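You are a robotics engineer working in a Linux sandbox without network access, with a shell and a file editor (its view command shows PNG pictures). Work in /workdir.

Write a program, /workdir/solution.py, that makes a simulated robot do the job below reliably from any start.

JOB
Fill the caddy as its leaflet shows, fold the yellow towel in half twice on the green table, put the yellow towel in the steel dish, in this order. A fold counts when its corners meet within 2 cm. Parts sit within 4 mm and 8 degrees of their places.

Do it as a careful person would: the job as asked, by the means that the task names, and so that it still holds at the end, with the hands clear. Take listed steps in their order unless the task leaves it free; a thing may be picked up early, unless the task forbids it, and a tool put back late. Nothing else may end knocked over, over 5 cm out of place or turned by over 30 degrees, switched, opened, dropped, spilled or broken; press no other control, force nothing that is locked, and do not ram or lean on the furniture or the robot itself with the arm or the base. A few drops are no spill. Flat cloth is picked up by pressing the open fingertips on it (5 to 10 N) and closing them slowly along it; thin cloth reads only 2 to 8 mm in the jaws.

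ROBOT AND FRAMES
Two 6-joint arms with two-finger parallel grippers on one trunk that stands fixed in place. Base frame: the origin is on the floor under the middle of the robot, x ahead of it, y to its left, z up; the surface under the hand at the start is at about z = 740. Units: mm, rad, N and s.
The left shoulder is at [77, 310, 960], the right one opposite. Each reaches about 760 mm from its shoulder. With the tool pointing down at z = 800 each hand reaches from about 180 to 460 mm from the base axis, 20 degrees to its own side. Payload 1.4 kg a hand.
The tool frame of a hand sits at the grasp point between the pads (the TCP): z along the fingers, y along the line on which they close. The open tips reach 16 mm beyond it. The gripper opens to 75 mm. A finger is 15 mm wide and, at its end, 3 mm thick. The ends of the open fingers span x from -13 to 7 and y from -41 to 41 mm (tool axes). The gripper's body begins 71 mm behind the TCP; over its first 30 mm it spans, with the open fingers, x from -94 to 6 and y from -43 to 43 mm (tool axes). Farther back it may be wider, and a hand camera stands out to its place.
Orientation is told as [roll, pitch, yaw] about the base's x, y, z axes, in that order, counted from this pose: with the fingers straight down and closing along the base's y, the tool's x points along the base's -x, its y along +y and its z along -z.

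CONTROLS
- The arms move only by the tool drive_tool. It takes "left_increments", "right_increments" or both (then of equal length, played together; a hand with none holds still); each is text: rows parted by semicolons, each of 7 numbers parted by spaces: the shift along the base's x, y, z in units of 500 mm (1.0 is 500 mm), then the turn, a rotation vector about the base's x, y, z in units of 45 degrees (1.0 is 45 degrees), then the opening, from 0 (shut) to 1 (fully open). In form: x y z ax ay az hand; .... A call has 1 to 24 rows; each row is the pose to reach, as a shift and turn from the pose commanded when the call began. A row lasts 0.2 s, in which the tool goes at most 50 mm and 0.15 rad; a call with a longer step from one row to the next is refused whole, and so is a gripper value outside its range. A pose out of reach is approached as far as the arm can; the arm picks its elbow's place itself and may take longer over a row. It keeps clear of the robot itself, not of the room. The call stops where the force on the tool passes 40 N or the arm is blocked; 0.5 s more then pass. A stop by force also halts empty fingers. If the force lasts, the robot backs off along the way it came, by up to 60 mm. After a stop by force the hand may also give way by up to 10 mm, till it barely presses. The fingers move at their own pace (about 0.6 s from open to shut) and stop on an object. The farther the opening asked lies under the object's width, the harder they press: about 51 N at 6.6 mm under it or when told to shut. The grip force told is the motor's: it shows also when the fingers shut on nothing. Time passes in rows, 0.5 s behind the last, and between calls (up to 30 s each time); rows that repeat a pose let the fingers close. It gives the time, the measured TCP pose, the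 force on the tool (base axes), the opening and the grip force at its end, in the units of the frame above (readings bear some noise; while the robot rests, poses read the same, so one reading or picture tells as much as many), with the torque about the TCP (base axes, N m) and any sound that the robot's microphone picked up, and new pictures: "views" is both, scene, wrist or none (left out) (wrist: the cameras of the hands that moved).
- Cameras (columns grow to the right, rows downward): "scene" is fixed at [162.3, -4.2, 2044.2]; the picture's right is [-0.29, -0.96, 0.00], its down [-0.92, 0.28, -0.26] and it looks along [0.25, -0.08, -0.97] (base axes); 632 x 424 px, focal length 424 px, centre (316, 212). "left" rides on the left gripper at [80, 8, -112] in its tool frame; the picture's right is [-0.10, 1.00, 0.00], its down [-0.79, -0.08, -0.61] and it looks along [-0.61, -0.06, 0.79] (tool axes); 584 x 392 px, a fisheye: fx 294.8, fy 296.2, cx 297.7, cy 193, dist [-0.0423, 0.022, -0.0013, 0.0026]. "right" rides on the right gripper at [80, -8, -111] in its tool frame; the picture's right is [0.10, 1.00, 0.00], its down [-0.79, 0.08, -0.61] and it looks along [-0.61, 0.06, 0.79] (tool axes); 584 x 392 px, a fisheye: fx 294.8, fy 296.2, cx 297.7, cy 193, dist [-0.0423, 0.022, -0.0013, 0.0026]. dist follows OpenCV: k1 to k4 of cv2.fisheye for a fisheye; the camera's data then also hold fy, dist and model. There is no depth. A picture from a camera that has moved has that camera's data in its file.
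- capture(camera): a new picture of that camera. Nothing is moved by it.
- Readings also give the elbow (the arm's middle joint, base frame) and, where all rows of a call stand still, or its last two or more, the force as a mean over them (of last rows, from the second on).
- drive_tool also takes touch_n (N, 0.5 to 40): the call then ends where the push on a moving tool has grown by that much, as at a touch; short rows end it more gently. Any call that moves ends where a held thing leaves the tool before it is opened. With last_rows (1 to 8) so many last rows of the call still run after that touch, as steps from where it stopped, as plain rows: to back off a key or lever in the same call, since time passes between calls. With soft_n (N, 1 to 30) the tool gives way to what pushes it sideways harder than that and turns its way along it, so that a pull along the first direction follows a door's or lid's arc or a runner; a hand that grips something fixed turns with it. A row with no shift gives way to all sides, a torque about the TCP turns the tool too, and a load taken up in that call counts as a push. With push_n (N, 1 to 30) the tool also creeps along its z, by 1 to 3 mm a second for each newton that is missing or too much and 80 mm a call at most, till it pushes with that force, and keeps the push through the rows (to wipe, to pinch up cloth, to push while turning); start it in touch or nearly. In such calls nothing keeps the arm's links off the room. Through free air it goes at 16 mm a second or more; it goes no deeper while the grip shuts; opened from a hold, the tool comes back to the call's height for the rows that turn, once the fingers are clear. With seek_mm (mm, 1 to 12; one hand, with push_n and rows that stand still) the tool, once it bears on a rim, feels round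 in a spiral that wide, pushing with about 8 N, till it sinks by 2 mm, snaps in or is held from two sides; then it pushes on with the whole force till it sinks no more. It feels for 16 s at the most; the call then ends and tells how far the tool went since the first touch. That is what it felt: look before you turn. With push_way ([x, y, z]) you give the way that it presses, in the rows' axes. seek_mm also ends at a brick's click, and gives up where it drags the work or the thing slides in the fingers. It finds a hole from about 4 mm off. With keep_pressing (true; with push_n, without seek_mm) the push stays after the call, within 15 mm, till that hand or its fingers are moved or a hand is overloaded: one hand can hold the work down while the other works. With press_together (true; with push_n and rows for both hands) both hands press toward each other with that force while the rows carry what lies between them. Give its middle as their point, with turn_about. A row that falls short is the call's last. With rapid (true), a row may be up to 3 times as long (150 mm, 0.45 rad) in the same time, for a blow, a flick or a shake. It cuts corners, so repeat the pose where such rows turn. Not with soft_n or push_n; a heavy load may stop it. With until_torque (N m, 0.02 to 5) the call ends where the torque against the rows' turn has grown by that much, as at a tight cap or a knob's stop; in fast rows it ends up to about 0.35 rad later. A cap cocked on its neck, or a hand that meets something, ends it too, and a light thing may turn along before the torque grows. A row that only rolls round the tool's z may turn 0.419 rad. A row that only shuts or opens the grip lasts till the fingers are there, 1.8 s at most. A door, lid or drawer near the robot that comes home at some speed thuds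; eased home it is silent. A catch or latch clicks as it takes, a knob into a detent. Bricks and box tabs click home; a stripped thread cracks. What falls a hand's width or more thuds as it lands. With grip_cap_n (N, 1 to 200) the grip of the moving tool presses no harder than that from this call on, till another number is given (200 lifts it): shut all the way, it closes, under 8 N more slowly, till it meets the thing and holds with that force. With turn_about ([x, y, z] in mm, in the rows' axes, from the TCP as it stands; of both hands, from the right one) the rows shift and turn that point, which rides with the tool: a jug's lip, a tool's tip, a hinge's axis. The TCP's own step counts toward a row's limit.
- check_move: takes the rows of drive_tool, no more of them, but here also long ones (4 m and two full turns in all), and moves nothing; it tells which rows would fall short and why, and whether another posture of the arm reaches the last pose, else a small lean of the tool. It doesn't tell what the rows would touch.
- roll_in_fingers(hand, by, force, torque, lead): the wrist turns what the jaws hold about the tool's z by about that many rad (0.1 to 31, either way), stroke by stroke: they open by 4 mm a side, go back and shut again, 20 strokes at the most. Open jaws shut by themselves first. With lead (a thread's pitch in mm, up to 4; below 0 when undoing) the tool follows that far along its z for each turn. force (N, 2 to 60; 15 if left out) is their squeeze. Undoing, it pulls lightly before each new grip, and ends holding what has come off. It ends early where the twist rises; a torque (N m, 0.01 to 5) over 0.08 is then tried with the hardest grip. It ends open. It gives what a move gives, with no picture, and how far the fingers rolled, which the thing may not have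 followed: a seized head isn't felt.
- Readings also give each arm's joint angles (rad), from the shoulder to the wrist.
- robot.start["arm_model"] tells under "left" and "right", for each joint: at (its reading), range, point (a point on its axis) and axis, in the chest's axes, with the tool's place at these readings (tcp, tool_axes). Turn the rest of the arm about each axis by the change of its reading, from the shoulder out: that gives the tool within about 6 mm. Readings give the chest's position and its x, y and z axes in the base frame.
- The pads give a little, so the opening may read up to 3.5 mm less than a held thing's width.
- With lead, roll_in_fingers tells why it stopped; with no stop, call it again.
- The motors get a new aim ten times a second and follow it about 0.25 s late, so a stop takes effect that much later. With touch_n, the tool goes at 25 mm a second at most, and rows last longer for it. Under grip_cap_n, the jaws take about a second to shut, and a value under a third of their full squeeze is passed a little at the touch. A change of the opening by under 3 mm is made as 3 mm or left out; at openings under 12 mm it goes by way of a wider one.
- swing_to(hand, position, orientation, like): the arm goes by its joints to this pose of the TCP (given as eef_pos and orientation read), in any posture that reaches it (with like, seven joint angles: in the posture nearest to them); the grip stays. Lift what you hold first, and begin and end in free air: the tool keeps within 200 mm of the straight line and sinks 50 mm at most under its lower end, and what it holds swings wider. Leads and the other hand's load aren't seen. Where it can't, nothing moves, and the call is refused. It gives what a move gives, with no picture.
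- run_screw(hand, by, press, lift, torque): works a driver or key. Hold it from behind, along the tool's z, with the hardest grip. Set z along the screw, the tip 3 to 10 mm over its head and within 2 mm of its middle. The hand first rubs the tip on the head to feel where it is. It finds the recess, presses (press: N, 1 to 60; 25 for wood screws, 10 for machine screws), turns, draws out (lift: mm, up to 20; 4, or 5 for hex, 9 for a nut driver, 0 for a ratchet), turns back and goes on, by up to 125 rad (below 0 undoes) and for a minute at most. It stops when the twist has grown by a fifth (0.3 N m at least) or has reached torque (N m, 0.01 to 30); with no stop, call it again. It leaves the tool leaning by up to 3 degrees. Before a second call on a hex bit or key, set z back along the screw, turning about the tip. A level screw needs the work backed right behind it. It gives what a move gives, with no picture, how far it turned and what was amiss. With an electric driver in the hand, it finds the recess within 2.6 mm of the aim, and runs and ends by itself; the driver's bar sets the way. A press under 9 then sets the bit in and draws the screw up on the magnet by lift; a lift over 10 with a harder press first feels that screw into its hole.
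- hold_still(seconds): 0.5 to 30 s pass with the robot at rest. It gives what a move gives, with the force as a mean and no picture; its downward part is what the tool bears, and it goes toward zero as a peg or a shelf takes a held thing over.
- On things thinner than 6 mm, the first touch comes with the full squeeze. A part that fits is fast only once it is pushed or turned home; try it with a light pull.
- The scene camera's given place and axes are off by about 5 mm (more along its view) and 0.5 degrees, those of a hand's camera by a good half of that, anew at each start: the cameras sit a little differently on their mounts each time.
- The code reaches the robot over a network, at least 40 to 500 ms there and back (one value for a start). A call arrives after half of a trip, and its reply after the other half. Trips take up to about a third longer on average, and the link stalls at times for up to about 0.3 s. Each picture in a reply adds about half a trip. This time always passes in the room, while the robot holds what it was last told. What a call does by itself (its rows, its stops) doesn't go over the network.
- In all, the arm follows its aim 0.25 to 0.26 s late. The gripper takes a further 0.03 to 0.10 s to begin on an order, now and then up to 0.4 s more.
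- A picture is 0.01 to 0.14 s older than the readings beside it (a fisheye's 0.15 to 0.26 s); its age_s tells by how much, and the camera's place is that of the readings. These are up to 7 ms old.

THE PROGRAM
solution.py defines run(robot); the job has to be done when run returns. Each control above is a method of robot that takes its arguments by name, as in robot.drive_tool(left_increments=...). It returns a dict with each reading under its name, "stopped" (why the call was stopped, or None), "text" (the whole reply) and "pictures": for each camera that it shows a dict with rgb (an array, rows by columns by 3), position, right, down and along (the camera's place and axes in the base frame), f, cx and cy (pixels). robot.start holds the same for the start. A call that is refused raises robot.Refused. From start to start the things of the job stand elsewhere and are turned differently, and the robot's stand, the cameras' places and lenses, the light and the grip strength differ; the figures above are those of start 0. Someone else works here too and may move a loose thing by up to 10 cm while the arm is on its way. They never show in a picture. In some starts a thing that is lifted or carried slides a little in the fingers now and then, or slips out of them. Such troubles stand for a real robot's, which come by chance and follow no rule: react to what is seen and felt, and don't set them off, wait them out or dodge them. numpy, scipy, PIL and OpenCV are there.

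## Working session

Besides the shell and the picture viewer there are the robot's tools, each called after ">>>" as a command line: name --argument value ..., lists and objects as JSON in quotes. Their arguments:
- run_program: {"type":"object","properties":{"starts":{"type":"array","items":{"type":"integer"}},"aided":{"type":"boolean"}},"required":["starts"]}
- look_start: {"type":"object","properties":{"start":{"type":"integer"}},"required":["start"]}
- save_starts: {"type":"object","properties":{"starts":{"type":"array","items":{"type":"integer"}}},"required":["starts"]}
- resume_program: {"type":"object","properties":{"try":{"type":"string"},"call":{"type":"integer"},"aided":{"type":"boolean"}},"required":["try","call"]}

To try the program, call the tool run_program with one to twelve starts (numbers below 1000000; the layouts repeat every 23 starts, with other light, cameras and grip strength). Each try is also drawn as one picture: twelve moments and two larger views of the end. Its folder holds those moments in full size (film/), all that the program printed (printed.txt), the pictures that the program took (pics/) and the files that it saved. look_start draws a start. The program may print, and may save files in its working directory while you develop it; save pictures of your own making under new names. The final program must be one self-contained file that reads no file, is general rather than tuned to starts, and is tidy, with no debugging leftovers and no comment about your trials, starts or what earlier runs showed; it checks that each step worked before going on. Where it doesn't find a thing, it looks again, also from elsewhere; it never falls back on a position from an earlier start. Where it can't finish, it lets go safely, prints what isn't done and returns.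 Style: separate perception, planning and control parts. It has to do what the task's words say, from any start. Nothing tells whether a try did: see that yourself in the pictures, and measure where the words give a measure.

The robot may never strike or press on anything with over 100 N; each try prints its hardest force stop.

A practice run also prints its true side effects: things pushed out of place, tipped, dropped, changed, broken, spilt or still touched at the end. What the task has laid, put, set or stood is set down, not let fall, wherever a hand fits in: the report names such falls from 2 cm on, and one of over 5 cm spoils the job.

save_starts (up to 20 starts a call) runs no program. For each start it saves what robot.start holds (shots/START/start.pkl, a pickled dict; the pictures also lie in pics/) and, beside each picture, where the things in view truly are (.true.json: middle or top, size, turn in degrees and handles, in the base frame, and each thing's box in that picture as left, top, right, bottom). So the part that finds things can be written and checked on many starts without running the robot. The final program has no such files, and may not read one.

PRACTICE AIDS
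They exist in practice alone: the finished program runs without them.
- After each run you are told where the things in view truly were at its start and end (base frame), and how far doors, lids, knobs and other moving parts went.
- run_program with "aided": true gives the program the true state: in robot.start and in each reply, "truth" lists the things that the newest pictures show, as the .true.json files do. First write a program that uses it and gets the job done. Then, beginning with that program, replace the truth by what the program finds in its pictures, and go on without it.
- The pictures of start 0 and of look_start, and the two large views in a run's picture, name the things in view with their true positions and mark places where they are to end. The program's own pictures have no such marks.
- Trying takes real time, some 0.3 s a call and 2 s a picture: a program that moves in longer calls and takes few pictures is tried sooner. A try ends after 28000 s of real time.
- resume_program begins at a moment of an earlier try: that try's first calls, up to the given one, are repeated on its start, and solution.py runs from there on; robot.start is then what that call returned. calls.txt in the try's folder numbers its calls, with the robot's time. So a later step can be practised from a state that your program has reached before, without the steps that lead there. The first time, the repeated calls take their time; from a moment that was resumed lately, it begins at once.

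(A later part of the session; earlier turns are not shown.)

```bash
cd /workdir; cat src/i_towel.py
```

```text
from h_caddy import *  # build: drop

# ======================================================================================
# Control: taking and leaving cloth
# ======================================================================================


class Hold:
    """Cloth in a hand: the opening that gathered it, and toward which finger (1 or -1 along y) its edge lies."""

    def __init__(self, opening, edge, pinch=None):
        self.opening, self.edge, self.pinch = opening, edge, pinch


class ClothHands:
    """The ways in which the hands take cloth and leave it."""

    def __init__(self, operator):
        self.operator, self.rig, self.scene, self.space = operator, operator.rig, operator.scene, operator.space
        self.planner = ClothPlanner(self.space)
        self.holds = {}

    def map_towel(self, middle, size=150.0, cell=2.0, z=CLOTH_Z):
        """Look at the towel from above till all of its outline is well seen."""
        self.operator.park("left")
        towel = TowelMap(middle, 225.0 * cell, cell, z)
        points = Grid(np.subtract(middle[:2], size), np.add(middle[:2], size), size).points(z).reshape(-1, 3)
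        for _ in range(4):
            view = self.operator.view("right", points, (300.0, 360.0, 420.0), towel.eyes)
            towel.add(view, self.scene.hidden("towel", "dish"))
            if not towel.area:
                self.scene.lost.add("towel")
                raise Trouble("the towel is not where it was")
            points = towel.doubtful(0.12)[::3]
            if len(points) < 2:
                break
            points = points + 25.0 * line_of_sight(towel.middle, points)[0]
        self.scene.things["towel"] = Heap(towel)
        return towel

    def sight(self, side, point, reach, under=0):
        """The corner near the point as the hand's own camera shows it now, in the arm's terms; or None."""
        view = self.operator.look(side)
        patch = TowelMap(point, 130.0, 1.0)
        patch.add(view, self.scene.hidden("towel"))
        seen = patch.corner_near(point, reach)
        return seen and (seen.uppermost(view, under) if under else seen).placed(view.slack)

    def hover(self, side, pose, opening):
        """Bring the hand to where its camera shows the cloth that it is to touch at this pose."""
        back = pose.shifted(-SIGHT_DISTANCE * pose.R[:, 2])
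        above = self.space.lifted(side, back, back.p[2])
        self.operator.note_arms()
        if above is None or min(self.space.clearance(side, place, opening, ignore=("towel",)) for place in (pose, above)) < 3.0:
            raise Trouble(f"the {side} hand cannot get at the towel")
        self.operator.go(side, above, opening, ignore=("towel",))

    def press(self, poses, force):
        """Bring the fingertips down to these poses from just above, and press them on the cloth."""
        rig = self.rig
        above = {side: pose.shifted(8.0 * UP) for side, pose in poses.items()}
        if not rig.follow({side: [pose] for side, pose in above.items()}, step=25.0):
            note('cut', rig.reply['text'][:260])
        rig.settle(above, 1.0, 2)
        rig.nudge({side: rig.arms[side].give(pose, -force * UP, pose.to_world(FINGER_TIP * UP)) - 8.0 * np.eye(6)[2]
                   for side, pose in poses.items()}, step=10.0, rest=2)

    def wipe(self, openings, still):
        """Bring the fingers to these openings slowly; one (1 or -1 along y; 0 for neither) stays where it is."""
        arms = self.rig.arms
        changes = {side: opening - arms[side].width for side, opening in openings.items()}
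        shares = np.linspace(0.0, 1.0, 2 + round(max(map(abs, changes.values())) / 7.0))[1:]
        shifts = {side: -still[side] * changes[side] / 2 * unit(at_height(self.rig.hand(side).R[:, 1], 0.0))
                  for side in openings}
        done = self.rig.drive({side: [arms[side].aim.shifted(share * shifts[side]) for share in shares] for side in openings},
                              {side: list(arms[side].width + shares * changes[side]) for side in openings})
        if not done:
            self.rig.grip(openings, 2)
        return shifts

    def gather(self, side, pose, hold, force, least, most):
        """Gather the cloth under the open fingertips toward the inner one and lift it a little.

        Gives the thickness that the fingers then hold; if that is not between the limits, they put it back.
        """
        self.press({side: pose}, force)
        shift = self.wipe({side: 0.0}, {side: -hold.edge * (1.0 - least / hold.opening)})[side]
        self.rig.move(side, pose.shifted(shift + 15.0 * UP), step=12.0)
        self.holds[side] = hold
        note('pinch', side, hold.opening, force, 'tilt', tilt_of(pose) * 57, 'width', self.rig.arms[side].width)
        width = self.rig.arms[side].width
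        if not least < width < most:
            self.leave({side: pose.shifted(shift)})
        return width

    def take_corner(self, pinch, reach=25.0):
        """Pinch the corner: wider and harder if the fingers take too little, lighter if they take a layer beneath it."""
        side, (_, force, least, most) = pinch.side, PINCHES[pinch.layers]
        force, most, wider = (force - 2.0, most - 0.5, 0.0) if pinch.corner.under else (force, 40.0, 0.0)
        for _ in range(4):
            pinch = pinch.anew(pinch.corner, wider)
            pose = self.planner.pinch_hand(pinch)
            if pose is not None:
                self.hover(side, pose, pinch.opening)
                seen = self.sight(side, pinch.corner.point, reach, pinch.corner.under)
                note('sight', side, seen and (seen.point - pinch.corner.point, round(seen.flaw, 1)))
                if seen is None or seen.inward @ pinch.corner.inward < 0.8:
                    raise Trouble("the towel's corner is not where it was")
                pinch = pinch.anew(seen, wider)
                pose = self.planner.pinch_hand(pinch)
            if pose is None:
                raise Trouble(f"the {side} hand cannot reach the towel's corner")
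            hold = Hold(pinch.opening, -np.sign(pose.R[:, 1] @ pinch.across), pinch)
            width = self.gather(side, pose, hold, force, least, most)
            if least < width < most:
                return
            force, wider = (force - 1.5, wider - 3.0) if width > least else (force + pinch.layers, min(wider + 8.0, 18.0))
        raise Trouble(f"the {side} hand does not get hold of the towel")

    def check_holds(self):
        if any(self.rig.arms[side].width < 1.0 for side in self.holds):
            raise Trouble("the towel has slipped out of the fingers")

    def lift_off(self, poses):
        self.rig.follow({side: [self.space.lifted(side, pose, pose.p[2] + rise) or pose for rise in (10.0, 45.0)]
                         for side, pose in poses.items()}, step=15.0)

    def leave(self, poses, force=3.0):
        """Set the held cloth down, and wipe what the fingers have gathered flat again toward its edge."""
        self.press(poses, force)
        holds = {side: self.holds.pop(side) for side in poses}
        shifts = self.wipe({side: min(hold.opening + 12.0, FULL_OPENING) for side, hold in holds.items()},
                           {side: -hold.edge for side, hold in holds.items()})
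        self.lift_off({side: pose.shifted(shifts[side]) for side, pose in poses.items()})

    def let_go(self):
        """Lower whatever cloth the hands still hold onto the table, open them and go up."""
        downs = {}
        for side in self.holds:
            hand = self.rig.hand(side)
            poses = (self.planner.hand_at(side, at_height(hand.p + shift, CLOTH_Z + 15.0), bearing(-hand.R[:, 0]), lean=True)
                     for shift in (0.3 * (hand.p[2] - CLOTH_Z - 40.0) * heading(0.0), np.zeros(3)))
            downs[side] = next((pose for pose in poses if self.planner.free(side, pose, 50.0)), hand)
        self.holds = {}
        if downs:
            self.rig.follow({side: [pose] for side, pose in downs.items()}, step=25.0)
            self.rig.grip({side: 50.0 for side in downs}, 3)
        for side in SIDES:
            if self.rig.hand(side).p[2] < TABLE_Z + 110.0:
                self.operator.rise(side, 60.0)

    def drag(self, drag):
        """Take a corner and draw it along; it is left at the end, unless the other hand is to take its partner."""
        side = drag.pinch.side
        self.operator.park(other(side))
        self.take_corner(drag.pinch)
        self.rig.move(side, *drag.way[:-1], drag.way[-1].shifted(12.0 * UP), step=28.0)
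        self.check_holds()
        if drag.partner is None:
            self.leave({side: drag.way[-1]})

    def haul(self, haul):
        """Take the heap by its middle and slide it along the table."""
        side = haul.side
        self.operator.park(other(side))
        self.hover(side, haul.first, 60.0)
        self.gather(side, haul.first, Hold(60.0, 0.0), 8.0, 1.0, 60.0)
        if side not in self.holds:
            raise Trouble(f"the {side} hand does not get hold of the towel")
        self.rig.move(side, haul.last.shifted(15.0 * UP), haul.last.shifted(6.0 * UP), step=22.0)
        self.holds.pop(side)
        self.rig.grip({side: 55.0}, 3)
        self.operator.rise(side, 70.0)


# ======================================================================================
# Control: spreading, folding and stowing the towel
# ======================================================================================


def line_between(corners, span):
    """The frame on the line from the "right" to the "left" corner, with y that way, and that line's length up to `span`."""
    across = at_height(corners["left"] - corners["right"], 0.0)
    span = min(np.linalg.norm(across), span + 3.0)
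    height = (corners["left"][2] + corners["right"][2]) / 2
    return Pose(at_height(corners["right"] + span / 2 * unit(across), height), rot_z(bearing(across) - math.pi / 2)), span


class TowelWork(ClothHands):
    """Spreads the towel, folds it twice and lays it in the dish."""

    def __init__(self, operator):
        super().__init__(operator)
        self.tried, self.left_at = [], None

    def spread(self, towel):
        """Make one move toward holding a short hem in both hands; tells whether they now do."""
        for move in filter(None, self.planner.spreading_moves(towel, self.left_at)):
            kind = (type(move), getattr(move, "partner", None) is None)
            if not any(kind == before and np.linalg.norm(move.point - point) < 15.0 for before, point in self.tried):
                break
        else:
            self.tried = []
            raise Trouble("no corner of the towel can be taken")
        self.tried = self.tried[-3:] + [(kind, move.point)]
        if isinstance(move, Haul):
            note('haul', move.side, move.first.p, move.last.p)
            self.haul(move)
            return False
        note('drag', move.pinch.side, move.pinch.hem, move.pinch.sense, move.pinch.corner.point, move.pinch.corner.flaw, move.way[-1].p, move.cost, move.partner)
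        self.drag(move)
        self.left_at = at_height(move.way[-1].to_world(TIP_REACH * UP), CLOTH_Z)
        if move.partner is not None:
            self.take_partner(other(move.pinch.side), move.partner)
        return move.partner is not None

    def take_partner(self, side, expected):
        """Find the other end of the hem that one hand holds, and take it with this one."""
        held, patch = self.rig.hand(other(side)).p, TowelMap(expected, 260.0, 2.0)
        points = Grid(expected[:2] - 70.0, expected[:2] + 70.0, 70.0).points(CLOTH_Z).reshape(-1, 3)
        for _ in range(2):
            patch.add(self.operator.view(side, points, (260.0, 320.0, 380.0), patch.eyes), self.scene.hidden("towel", "dish"))
            partner = patch.hem_end(held, INWARD_HEM[side])
            self.log_map(patch, 'partner', expected, partner and (partner.point, round(partner.flaw, 1)))
            if partner is not None:
                return self.take_corner(FIRST_FOLD.pinch(side, partner))
        raise Trouble("the hem's other corner does not lie free")

    def hem_hands(self, line, span, *stop):
        return self.planner.hem_hands({side: self.holds[side].pinch for side in SIDES}, line, span, *stop)

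    def carry_hem(self, line, span, way, step=25.0, rest=1):
        """Carry the held side through these places (ahead, height), counted from a line on the table."""
        stops = [self.hem_hands(line, span, *stop) for stop in way]
        if None in stops:
            raise Trouble("the hands cannot carry the towel there")
        if not self.rig.follow({side: [stop[side] for stop in stops] for side in SIDES}, step=step, rest=rest):
            note(self.rig.reply['text'][:300])
            raise Trouble("the hands were stopped with the towel")
        self.check_holds()

    def lift(self, fold, site):
        """Lift the held side off the table where it lies, and bring it over the site."""
        line, span = line_between({side: at_height(self.rig.hand(side).p, CLOTH_Z) for side in SIDES}, fold.span)
        for share in (0.3, 0.6, 1.0):
            if share == 1.0 or self.hem_hands(line.toward(site, share), fold.span, 0.0, 0.5 * share * fold.length):
                self.carry_hem(line.toward(site, share), fold.span, [(0.0, 0.5 * share * fold.length)], 30.0, 0)

    def hang(self, fold, site, shake):
        self.carry_hem(site, fold.span, [fold.hang], 35.0, 3)
        if shake:
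            beats = [site.R @ beat for beat in [(30.0, 0.0, 0.0), (-20.0, 0.0, -55.0)] * 4 + [(0.0, 0.0, 0.0)] * 6]
            self.rig.drive({side: [self.rig.arms[side].aim.shifted(beat) for beat in beats] for side in SIDES}, rapid=True)
        self.log('hang')

    def lay_out(self, site):
        """Lay the hanging towel out away from the robot, which leaves its other hem free."""
        far = next((far for far in (330.0, 310.0, 290.0, 270.0) if self.hem_hands(site, TOWEL_WIDTH, far, 12.0)), 240.0)
        self.carry_hem(site, TOWEL_WIDTH, [*FIRST_FOLD.drape, (far, 40.0), (far, 12.0)])
        self.holds = {}
        self.rig.grip({side: 50.0 for side in SIDES}, 4)
        self.lift_off({side: self.rig.hand(side) for side in SIDES})

    def lower_corners(self, line, span, reach):
        """The square corners near this line's ends, each as its own hand sees it."""
        found = {}
        for side in SIDES:
            seen = self.sight(side, line.to_world((0.0, OUTWARD[side] * span / 2, 0.0)), reach)
            note('lower', side, seen and (seen.point, round(seen.flaw, 1), line.R.T @ seen.inward * 10))
            if seen is not None and seen.flaw < 3.0 and seen.inward @ line.R @ heading(-OUTWARD[side] * math.pi / 4) > 0.85:
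                found[side] = seen.point
        return found

    def drape(self, fold, site):
        """Lay the hanging towel's lower half on the table and bring the held side back; gives the lower corners, or None."""
        self.carry_hem(site, fold.span, fold.drape)
        self.log('apex')
        self.carry_hem(site, fold.span, fold.back, 22.0, 0)
        corners = {}
        for shift in (0.0, -40.0):
            self.carry_hem(site, fold.span, [(80.0 + shift, 55.0)], 22.0)
            corners.update(self.lower_corners(site.shifted((shift + 10.0) * site.R[:, 0]), fold.span, 65.0))
            if len(corners) == 2:
                break
        self.log('near', False)
        if len(corners) == 2 and abs(np.linalg.norm(corners["left"] - corners["right"]) - fold.span) < 8.0 + 4.0 * fold.layers:
            return corners
        return None

    def lay_over(self, fold, corners):
        """Set the held side down on the lower corners; gives the line between those."""
        depth = np.mean([hold.pinch.depth for hold in self.holds.values()])
        self.carry_hem(*line_between(corners, fold.span), [(depth + 25.0, 30.0 + LAYER * fold.layers)], 15.0)
        corners.update(self.lower_corners(*line_between(corners, fold.span), 15.0))
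        line, span = line_between(corners, fold.span)
        hands = self.hem_hands(line, span, depth + fold.short, LAYER * (2 * fold.layers - 1) - 2.5, False)
        if hands is None:
            raise Trouble("the hands cannot set the towel down")
        self.log('before', False)
        self.leave(hands, 2.0 + fold.layers)
        self.log('left')
        return line

    def fold(self, fold):
        """Hang the towel by the side that the hands hold, lay its lower half on the table and bring that side back over it.

        Gives the line on which the corners meet; or None, if the towel could only be laid out flatter.
        """
        site = self.planner.site(fold)
        if site is None:
            raise Trouble("there is no room to fold the towel")
        note('site', site.p, bearing(site.R[:, 0]))
        sound = all(hold.pinch.corner.flaw < 1.8 * fold.layers and self.rig.arms[side].width < PINCHES[fold.layers][3]
                    for side, hold in self.holds.items())
        self.lift(fold, site)
        for attempt in range(2 * sound):
            self.hang(fold, site, attempt > 0)
            corners = self.drape(fold, site)
            if corners is not None:
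                return self.lay_over(fold, corners)
        if fold is not FIRST_FOLD:
            raise Trouble("the once folded towel does not hang straight")
        self.hang(fold, site, True)
        return self.lay_out(site)

    def measure(self, middle, yaw, z=CLOTH_Z):
        """The folded towel as a rectangle."""
        towel = self.map_towel(middle, 100.0, 1.5, z)
        folded = towel.rectangle(yaw)
        self.log_map(towel, 'rect', folded.frame.p, bearing(folded.frame.R[:, 0]), folded.size, round(folded.stray))
        return folded

    def take_top(self, folded):
        """Take the upper layer of the once folded towel by its hem."""
        self.operator.park("left")
        for side in SIDES[::-1]:
            self.take_corner(FIRST_FOLD.pinch(side, folded.corner(-1, OUTWARD[side], 1)), 35.0)

    def take_side(self, folded):
        """Take both layers of the once folded towel at the ends of its left side."""
        pinches = self.planner.side_pinches(folded)
        if pinches is None:
            raise Trouble("the hands cannot take the folded towel's side")
        self.operator.park("left")
        self.take_corner(pinches["right"])
        self.take_corner(pinches["left"], 35.0)

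    def find_dish(self):
        dish = self.scene.things["dish"].pose
        points = dish.to_world([(x, y, 15.0) for x in (-160.0, 0.0, 160.0) for y in (-130.0, 0.0, 130.0)])
        views = []
        for _ in range(2):
            views.append(self.operator.view("right", points, (330.0, 380.0, 430.0), [view.camera.pose.p for view in views]))
        found = search_dish(views, self.scene.calibration)
        note('dish', dish.p, found and found.pose.p)
        if found is None:
            raise Trouble("the dish is not where it was")
        self.scene.things["dish"] = found

    def stow(self, folded, opening, force, out):
        """Take all layers of the twice folded towel by the side that has the hems, carry it to the dish and lay it in."""
        self.find_dish()
        pose = self.planner.hem_side_hand(folded, opening, out)
        way = pose and self.planner.into_dish(folded.size[1], opening / 2 - out)
        if way is None:
            raise Trouble("the right hand cannot bring the towel to the dish")
        self.hover("right", pose, opening)
        pose = self.operator.look("right").slack @ pose
        self.gather("right", pose, Hold(opening, -1.0), force, *PINCHES[4][2:])
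        if not self.holds:
            raise Trouble("the right hand does not get hold of all the layers")
        self.log('pinched')
        hand = self.rig.hand("right")
        high = self.space.lifted("right", hand.shifted(60.0 * folded.frame.R[:, 1]), way[0].p[2])
        self.rig.move("right", hand.toward(high, 0.5).shifted(20.0 * UP), high, step=20.0)
        self.log('lifted')
        self.rig.move("right", *self.space.sweep("right", high, way[0]), step=25.0, rest=3)
        self.check_holds()
        self.log('over')
        self.rig.move("right", *way[1:-1], step=14.0)
        self.log('laid')
        self.leave({"right": way[-1]}, 4.0)
```

```bash
cd /workdir; cat src/e_cloth.py
```

```text
from e_transfer import *  # build: drop

# ======================================================================================
# Planning: pinching, dragging and folding cloth
# ======================================================================================
# For so many layers: the opening and the push that gather them, and the least and most that the fingers then read.
PINCHES = {1: (40.0, 6.0, 1.0, 6.5), 2: (52.0, 11.0, 6.5, 14.0), 4: (70.0, 17.0, 12.5, 28.0)}
END_INSET = 8.0
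SIGHT_DISTANCE = 90.0
OUTWARD = {"left": 1.0, "right": -1.0}
INWARD_HEM = {"left": "ahead", "right": "behind"}
# Dragged by a corner, the bulk of the cloth follows this far behind, with the short hem at this angle to it.
TRAIL, TRAIL_ANGLE = 200.0, 0.6


def tilt_of(pose):
    """The angle between the pose's z axis and the vertical."""
    return math.acos(min(1.0, abs(pose.R[2, 2])))


def polyline(points, spacing):
    """Points along the straight lines through these, at most `spacing` apart, without the first one."""
    return np.vstack([np.linspace(start, end, 2 + int(np.linalg.norm(end - start) / spacing))[1:]
                      for start, end in zip(points[:-1], points[1:])])


def trail(path, bulk):
    """Where the bulk of the cloth is while a corner goes along the path."""
    places = []
    for point in path:
        bulk = point + (bulk - point) * min(1.0, TRAIL / (np.linalg.norm(bulk - point) + 1e-6))
        places.append(bulk)
    return np.array(places)


def first_found(choices):
    return next((choice for choice in choices if choice is not None), None)


class Pinch:
    """Two fingertips that stand on the cloth at a corner and close across its hem "ahead" or "behind".

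    The hand looks along that hem (sense 1) or back (sense -1), turned by `toe` and with its tips tilted by `tilt`.
    """

    def __init__(self, side, corner, hem, layers=1, sense=1.0, tilt=0.0, toe=0.0, wider=0.0):
        self.side, self.corner, self.hem, self.layers = side, corner, hem, layers
        self.sense, self.tilt, self.toe, self.opening = sense, tilt, toe, PINCHES[layers][0] + wider
        along, beside = (corner.ahead, corner.behind) if hem == "ahead" else (corner.behind, corner.ahead)
        inward = unit(beside - (beside @ along) * along)
        self.yaw, self.across, self.depth = bearing(sense * along) + toe, rot_z(toe) @ inward, END_INSET + self.opening / 2
        slant = np.clip((beside @ along) / max(beside @ inward, 0.1), 0.0, 0.5)
        self.inset = 12.0 + 4.0 * layers + (self.opening + END_INSET) * slant + self.opening / 2 * abs(math.sin(toe))
        height = TABLE_Z + 1.0 + LAYER * (corner.under + layers - 1)
        self.point = at_height(corner.point + self.inset * along + self.depth * inward, height)

    def anew(self, corner, wider):
        return Pinch(self.side, corner, self.hem, self.layers, self.sense, self.tilt, self.toe, wider)


class Fold:
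    """A fold of so many layers, `span` wide and `length` long, made by laying down one side from both hands.

    The hands face each other along that side, tilted and toed out to make room and to spare their wrists.
    The side is set down `short` of the lower corners. `place` (x, y, yaw) is the handiest line for them.
    """

    def __init__(self, layers, span, length, short, tilts, toes, place):
        self.layers, self.span, self.length, self.short, self.place = layers, span, length, short, place
        self.tilts = dict(zip(SIDES, tilts))
        self.toes = {side: OUTWARD[side] * toe for side, toe in zip(SIDES, toes)}
        # The held side's way as (ahead of the line, height): hanging free, laying the lower half, coming back.
        self.hang = (-0.08 * length, length + 15.0)
        self.drape = ((15.0, length - 20.0), (0.29 * length, 0.71 * length), (0.63 * length, 0.35 * length))
        self.back = ((0.46 * length, 0.31 * length), (0.17 * length + 50.0, 0.2 * length + 15.0))

    def pinch(self, side, corner):
        return Pinch(side, corner, INWARD_HEM[side], self.layers, 1.0, self.tilts[side], self.toes[side])


FIRST_FOLD = Fold(1, TOWEL_WIDTH, TOWEL_LENGTH, -6.0, (0.0, 0.2), (0.0, 0.3), (380.0, -160.0, 0.58))
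SECOND_FOLD = Fold(2, TOWEL_LENGTH / 2 + 3.0, TOWEL_WIDTH, 2.0, (0.4, 0.5), (0.35, 0.0), (325.0, -40.0, -0.35))


class Drag:
    """A corner's way over the table, as the poses of the hand that has pinched it.

    With `partner`, the hand keeps its hold, and the hem's other corner is expected there.
    """

    def __init__(self, pinch, way, cost=0.0, partner=None):
        self.pinch, self.way, self.cost, self.partner = pinch, way, cost, partner
        self.point = pinch.point


class Haul:
    """The heap's way over the table, as the first and last pose of the hand that has its middle."""

    def __init__(self, side, first, last):
        self.side, self.first, self.last, self.point = side, first, last, first.p


class ClothPlanner:
    """Chooses where the towel is spread and folded, and the hands' poses on it."""

    def __init__(self, space):
        self.space, self.scene = space, space.scene

    def caddy_berth(self):
        """The least y of the caddy's middle that leaves room for the towel."""
        return min(270.0, self.scene.calibration.table.p[1] + TABLE_HALF[1] - CADDY_HALF[0] - 30.0)

    def front(self):
        """The place before the robot, between the caddy and the dish, at which the towel is spread."""
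        calibration, dish = self.scene.calibration, self.scene.things["dish"].pose
        dish_edge = dish.p[1] + np.abs(dish.R[1, :2]) @ DISH_HALF[:2]
        y = max(min(-50.0, calibration.caddy.p[1] - CADDY_HALF[0] - 200.0), dish_edge + 220.0)
        return np.array([max(350.0, calibration.table.p[0] - TABLE_HALF[0] + 110.0), y, CLOTH_Z])

    def room(self, points, *but):
        """The distance of each point on the table from its edges and from the things on it."""
        gaps = [thing.distance(points + 5.0 * UP) for name, thing in self.scene.things.items()
                if name not in ("towel", *but) and name not in self.scene.seated]
        return np.min([*gaps, self.scene.calibration.inside_table(points)], axis=0)

    def hand_at(self, side, point, yaw, tilt=0.0, rise=0.0, lean=False, most=0.85):
        """The hand with its fingertips at the point, tilted as much more as it takes to reach there and `rise` higher.

        Without `lean` it tilts about the line on which the fingers close, so that both tips stay level.
        None if `most` is not enough.
        """
        azimuth = self.space.kinematics[side].azimuth(point)
        for more in np.arange(0.0, most + 0.01, 0.05):
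            axes = (rot(-more * heading(azimuth + math.pi / 2)) @ hand_axes(yaw, tilt) if lean
                    else hand_axes(yaw, tilt + more * np.sign(math.cos(yaw - azimuth))))
            pose = tip_pose(point, axes)
            if self.space.reaches(side, pose, 0.12) and self.space.reaches(side, pose.shifted(rise * UP), 0.08):
                return pose
        return None

    def free(self, side, pose, opening, *ignore):
        return pose is not None and self.space.clearance(side, pose, opening, ignore=("towel", "arm", *ignore)) > 6.0

    def pinch_hand(self, pinch):
        """The hand's pose for the pinch, or None."""
        pose = self.hand_at(pinch.side, pinch.point, pinch.yaw, pinch.tilt, 45.0, most=0.7 - pinch.tilt)
        return pose if self.free(pinch.side, pose, pinch.opening) else None

    def apart(self, hands, opening):
        return self.space.gap(*(self.space.balls(side, pose, opening) for side, pose in hands.items())) > 18.0

    # ---- Spreading ----

    def drag_way(self, pinch, path, turns, down):
        """The hand's poses that take the pinched corner along the path, turned by these angles, and maybe down; or None."""
        way, grasp = [], pinch.point + pinch.opening / 2 * pinch.across - pinch.corner.point
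        heights = np.where(self.scene.things["dish"].distance(path + 5.0 * UP) < 70.0, 60.0, 38.0)
        for point, turn, height in zip(path, turns, heights):
            last = down and len(way) == len(path) - 1
            point = at_height(point + rot_z(turn) @ grasp, CLOTH_Z + (0.0 if last else height))
            level = self.hand_at(pinch.side, point, pinch.yaw + turn, rise=45.0, most=0.7) if last else None
            way.append(level or self.hand_at(pinch.side, point, pinch.yaw + turn, rise=45.0, lean=True, most=0.7))
            if not self.free(pinch.side, way[-1], pinch.opening):
                return None
        return way

    def drag_by(self, pinch, path, inwards, down=True):
        """The drag by this pinch along the path, with the cloth about toward `inwards` from the corner; or None."""
        turns = np.unwrap([0.0] + [bearing(inward) - bearing(pinch.corner.inward) for inward in inwards])[1:]
        shares = np.arange(1, len(path) + 1) / len(path)
        first = self.pinch_hand(pinch)
        for slack in (0.0, 0.3, -0.3, 0.6, -0.6, 0.9, -0.9) if first is not None else ():
            way = self.drag_way(pinch, path, turns * np.minimum(3.0 * shares, 1.0) + slack * shares, down)
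            if way is not None:
                return Drag(pinch, way, abs(slack) + 2.0 * tilt_of(first) + tilt_of(way[-1]) + 3.0 * abs(way[-1].R[2, 1]))
        return None

    def drag(self, sides, corner, hem, path, inwards):
        """The best drag of the corner along the path, or None. A pinch across `hem` leaves the cloth flatter."""
        drags = [self.drag_by(Pinch(side, corner, across, sense=sense), path, inwards)
                 for side, across, sense in itertools.product(sides, ("ahead", "behind"), (1.0, -1.0))]
        return min(filter(None, drags), key=lambda drag: drag.cost + 0.7 * (drag.pinch.hem != hem), default=None)

    def stretch(self, towel, corner, turns):
        """The best drag that draws the corner out of the heap, so that its short hem straightens; or None.

        The pull is turned by one of these angles from the way straight out, away from the side on which that hem lies.
        """
        hem, sign = ("ahead", -1.0) if towel.straight_run(corner, -1.0) > TOWEL_WIDTH + 20.0 else ("behind", 1.0)
        away = unit(corner.point - towel.middle)
        anchor = corner.point - 160.0 * (rot_z(0.7 * sign) @ away)
        choices = []
        for turn, length in itertools.product(turns, (150.0, 175.0, 200.0, 220.0, 240.0)):
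            end = corner.point + length * (rot_z(sign * turn) @ away)
            span, back = np.linalg.norm(end - anchor), unit(anchor - end)
            room = self.room(np.linspace(end, end + min(span, TOWEL_WIDTH) * back, 12)).min()
            reach = min(np.linalg.norm((end - kinematics.base)[:2]) for kinematics in self.space.kinematics.values())
            merit = min(span, 365.0) + 1.5 * min(room, 45.0) - 25.0 * abs(turn - 1.25) - 0.4 * max(reach - 580.0, 0.0)
            if room > 5.0 and reach < 670.0 and span > 325.0:
                choices.append((merit - 0.02 * length, end, rot_z(-sign * math.pi / 4) @ back))
        for side, (_, end, inward) in itertools.product(SIDES[::-1], sorted(choices, key=lambda choice: -choice[0])[:10]):
            path = polyline([corner.point, end], 60.0)
            drag = self.drag([side], corner, hem, path, [inward] * len(path))
            if drag is not None:
                return drag
        return None

    def haul(self, towel):
        """The haul that brings the heap before the robot; or None."""
        goal = self.front() + (20.0, -20.0, 0.0)
        for side in SIDES[::-1] if np.linalg.norm(goal - towel.middle) > 40.0 else ():
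            yaw = self.space.kinematics[side].azimuth(towel.middle)
            first = self.hand_at(side, towel.middle + 4.0 * UP, yaw, rise=70.0)
            last = first and self.hand_at(side, goal + 4.0 * UP, yaw, tilt_of(first), 70.0)
            if self.free(side, first, FULL_OPENING) and self.free(side, last, FULL_OPENING):
                return Haul(side, first, last)
        return None

    def align(self, towel, hem):
        """The drag that should leave the hem before the robot, slanting so that its trailing corner can be tugged; or None."""
        front, gaps, choices = self.front(), Heap(towel).gaps, []
        vias = Grid((280.0, front[1] - 360.0), (640.0, front[1] + 280.0), 70.0).points(CLOTH_Z).reshape(-1, 3)
        for end, ahead, out, via in itertools.product(hem.flat, (60.0, 120.0), (130.0, 190.0), [None, *vias[self.room(vias) > 50.0]]):
            corner, goal = getattr(hem, end), front + (ahead, OUTWARD[end] * out, 0.0)
            path = polyline([corner.point, goal] if via is None else [corner.point, via, goal], 50.0)
            bulk = trail(path, towel.middle)
            spans = np.linalg.norm(bulk - path, axis=1)
            back = rot_z(-OUTWARD[end] * TRAIL_ANGLE) @ unit(bulk[-1] - goal)
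            askew, partner = wrap(bearing(OUTWARD[end] * back) + 1.35 + 0.55 * OUTWARD[end]), goal + TOWEL_WIDTH * back
            cost = 100.0 * abs(askew) + 1.5 * max(150.0 - spans.min(), 0.0) + TRAIL - spans[-1] + 1.5 * len(path)
            cost += max(120.0 - self.room(bulk[1:]).min(initial=120.0), 0.0) + 0.7 * max(front[0] - partner[0], 0.0)
            cost += 0.2 * max(path[:, 0].max() - 520.0, 0.0) + 3.0 * max(40.0 - self.room(path).min(), 0.0)
            cost += 0.15 * np.sum(np.maximum(30.0 - towel.grid.lookup(gaps, path[1:4], 30.0), 0.0))
            if np.linalg.norm(bulk[-1] - towel.middle) > 25.0 and spans.min() > 70.0:
                choices.append((cost, corner, INWARD_HEM[end], path, bulk - path))
        return first_found(self.drag(SIDES, *choice[1:]) for choice in sorted(choices, key=lambda choice: choice[0])[:15])

    def tugs(self, towel, hem, side):
        """Pulls on the hem's corner at this side, as (cost, path, the bulk's path, the other corner thereafter).

        A corner that trails over the table comes to lie flat, so a bunched one has to be drawn along some way.
        """
        corner, mate, sign = getattr(hem, side), getattr(hem, other(side)), OUTWARD[side]
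        out, flat = unit(corner.point - mate.point), other(side) in hem.flat and mate.flaw < 1.0
        beside = sign * wrap(bearing(towel.middle - corner.point) - bearing(-out))
        pulls = list(itertools.product(np.arange(0.0, 1.66, 0.15), np.arange(80.0, 381.0, 30.0)))
        for turn, length in [(0.0, max(TOWEL_WIDTH - hem.span, 5.0))] * flat + pulls:
            path = polyline([corner.point, corner.point + length * (rot_z(-sign * turn) @ out)], 50.0)
            bulk = trail(path, towel.middle)
            angle = beside + (TRAIL_ANGLE - beside) * min(length / 250.0, 1.0)
            back = -out if length < 70.0 else rot_z(-sign * angle) @ unit(bulk[-1] - path[-1])
            point = path[-1] + (TOWEL_WIDTH - 12.0) * back
            travel, askew = np.linalg.norm(point - mate.point), wrap(bearing(sign * back) + 1.25)
            cost = 0.1 * length + 40.0 * abs(askew) + 40.0 * corner.flaw
            cost += 0.0 if flat else max(160.0 - travel, 0.0) + 50.0 * abs(turn - 0.85)
            cost += 0.5 * max(90.0 - self.room(bulk).min(), 0.0) + 0.3 * max(40.0 - self.room(path).min(), 0.0)
            cost += max(90.0 - self.room(point[None])[0], 0.0) + max(300.0 - point[0], 0.0)
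            cost += 0.4 * max(np.linalg.norm((point - self.space.kinematics[other(side)].base)[:2]) - 480.0, 0.0)
            if abs(askew) < 0.8 and self.room(path, "dish").min() > 30.0 and (flat or travel > 90.0 and turn > 0.5):
                square = [-back, rot_z(sign * math.pi / 2) @ back][::int(-sign)]
                yield cost, path, bulk - path, Corner(point, *square, 0.0)

    def tug(self, towel, hem):
        """The drag by which one hand, holding on, brings the hem's other corner flat to the other hand; or None."""
        sides = [side for side in hem.flat if self.pinch_hand(FIRST_FOLD.pinch(side, getattr(hem, side)))]
        choices = sorted(((*tug, side) for side in sides for tug in self.tugs(towel, hem, side)), key=lambda tug: tug[0])
        for cost, path, inwards, partner, side in choices[:25]:
            second = self.pinch_hand(FIRST_FOLD.pinch(other(side), partner)) if cost < 200.0 else None
            drag = second and self.drag_by(FIRST_FOLD.pinch(side, getattr(hem, side)), path, inwards, False)
            if drag and self.apart({side: drag.way[-1], other(side): second}, 40.0):
                return Drag(drag.pinch, drag.way, cost, partner.point)
        return None

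    def spreading_moves(self, towel, left_at):
        """Moves that bring a short hem nearer to being held at both ends, the most promising first; or None for each."""
        hems, tips = towel.hems(left_at), towel.tips()
        for plan, hem in itertools.product((self.tug, self.align), hems):
            yield plan(towel, hem)
        for corner in tips[:1]:
            yield self.stretch(towel, corner, np.arange(0.95, 1.6, 0.1))
        yield self.haul(towel)
        for corner in tips[:4]:
            yield self.stretch(towel, corner, np.arange(-0.25, 2.1, 0.15))

    # ---- Folding ----

    def hem_hands(self, pinches, line, span, ahead, height, lean=True):
        """The hands that hold a side of this span stretched, `ahead` of a line on the table and `height` above it; or None."""
        hands = {}
        for side, pinch in pinches.items():
            point = line.to_world((ahead, OUTWARD[side] * (span / 2 - pinch.inset - 1.5), height))
            yaw = bearing(-OUTWARD[side] * line.R[:, 1]) + pinch.toe
            hands[side] = self.hand_at(side, point, yaw, pinch.tilt, 0.0 if lean else 45.0, lean, 1.1)
            if not self.free(side, hands[side], 0.0 if lean else pinch.opening):
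                return None
        return hands if self.apart(hands, 10.0) else None

    def side_pinches(self, folded):
        """The pinches with which both hands take the once folded towel by its left side; or None."""
        pinches = {side: SECOND_FOLD.pinch(side, folded.corner(OUTWARD[side], 1)) for side in SIDES}
        hands = {side: self.pinch_hand(pinch) for side, pinch in pinches.items()}
        return pinches if None not in hands.values() and self.apart(hands, PINCHES[2][0]) else None

    def site(self, fold):
        """The line on the table at which the fold's corners are to meet, with its x axis toward the crease; or None."""
        size = np.array([fold.length / 2 + 3.0, fold.span])
        steps = itertools.product((0.0, 20.0, -20.0, 40.0), np.arange(-120.0, 121.0, 20.0), (0.0, 0.08, -0.08, 0.16, -0.16))
        choices = []
        for step in steps:
            x, y, yaw = np.add(fold.place, step)
            line = Pose((x, y, CLOTH_Z), rot_z(yaw))
            folded = Rectangle(line.shifted(size[0] / 2 * line.R[:, 0]), size)
            room = self.room(polyline([corner.point for corner in folded.corners() * 2][:5], 40.0)).min()
            if room > 30.0:
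                choices.append((np.linalg.norm(np.multiply(step, (1.0, 1.0, 250.0))) - 2.0 * min(room, 60.0), line, folded))
        for _, line, folded in sorted(choices, key=lambda choice: choice[0])[:60]:
            pinches = {side: fold.pinch(side, folded.corner(-1, OUTWARD[side])) for side in SIDES}
            stops = [(ahead, 2.0, False) for ahead in (10.0, 55.0)] + [fold.hang, *fold.drape, *fold.back]
            if all(self.hem_hands(pinches, line, fold.span, *stop) for stop in stops) and (
                    self.side_pinches(folded) if fold is FIRST_FOLD else self.hem_side_hand(folded)):
                return line
        return None

    # ---- Stowing ----

    def hem_side_hand(self, folded, opening=PINCHES[4][0], out=-END_INSET):
        """The right hand with its fingertips on the twice folded towel, across the side that has the hems; or None."""
        point = folded.frame.to_world((0.0, -folded.size[1] / 2 - out + opening / 2, 0.0))
        yaw, top = bearing(folded.frame.R[:, 0]), 1.0 + 3.0 * LAYER
        level = self.hand_at("right", at_height(point, TABLE_Z + (top / 2 if out > 0 else top)), yaw, rise=45.0)
        if out > 0:
            level = level and tip_pose(at_height(point, TABLE_Z + top / 2), hand_axes(yaw, tilt_of(level), math.asin(top / opening)))
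        return level if self.free("right", level, opening) else None

    def into_dish(self, length, depth):
        """The right hand's poses that set the hanging towel's end on the dish's floor and lay it down from there; or None."""
        dish, hang = self.scene.things["dish"].pose, length - depth
        floor = Pose(at_height(dish.p, DISH_FLOOR), rot_z(wrap(2 * bearing(dish.R[:, 0])) / 2))
        stations = [(0.0, hang + 65.0), (0.0, hang + 10.0)]
        stations += [(-hang * ahead, 3.0 * LAYER + hang * height) for ahead, height in ((0.3, 0.8), (0.65, 0.5), (0.97, 0.15), (1.04, 0.0))]
        for shift, tilt in itertools.product((12.0, 24.0), np.arange(0.0, 0.61, 0.05)):
            way = [tip_pose(floor.to_world((length / 2 + shift + x, 0.0, z)), hand_axes(bearing(-floor.R[:, 1]), tilt))
                   for x, z in stations]
            way[:-2] = [self.hand_at("right", pose.to_world(TIP_REACH * UP), bearing(-floor.R[:, 1]), tilt, lean=True) for pose in way[:-2]]
            if all(self.free("right", pose, 60.0, "dish") and self.space.reaches("right", pose, 0.1) for pose in way):
                return way
        return None
```

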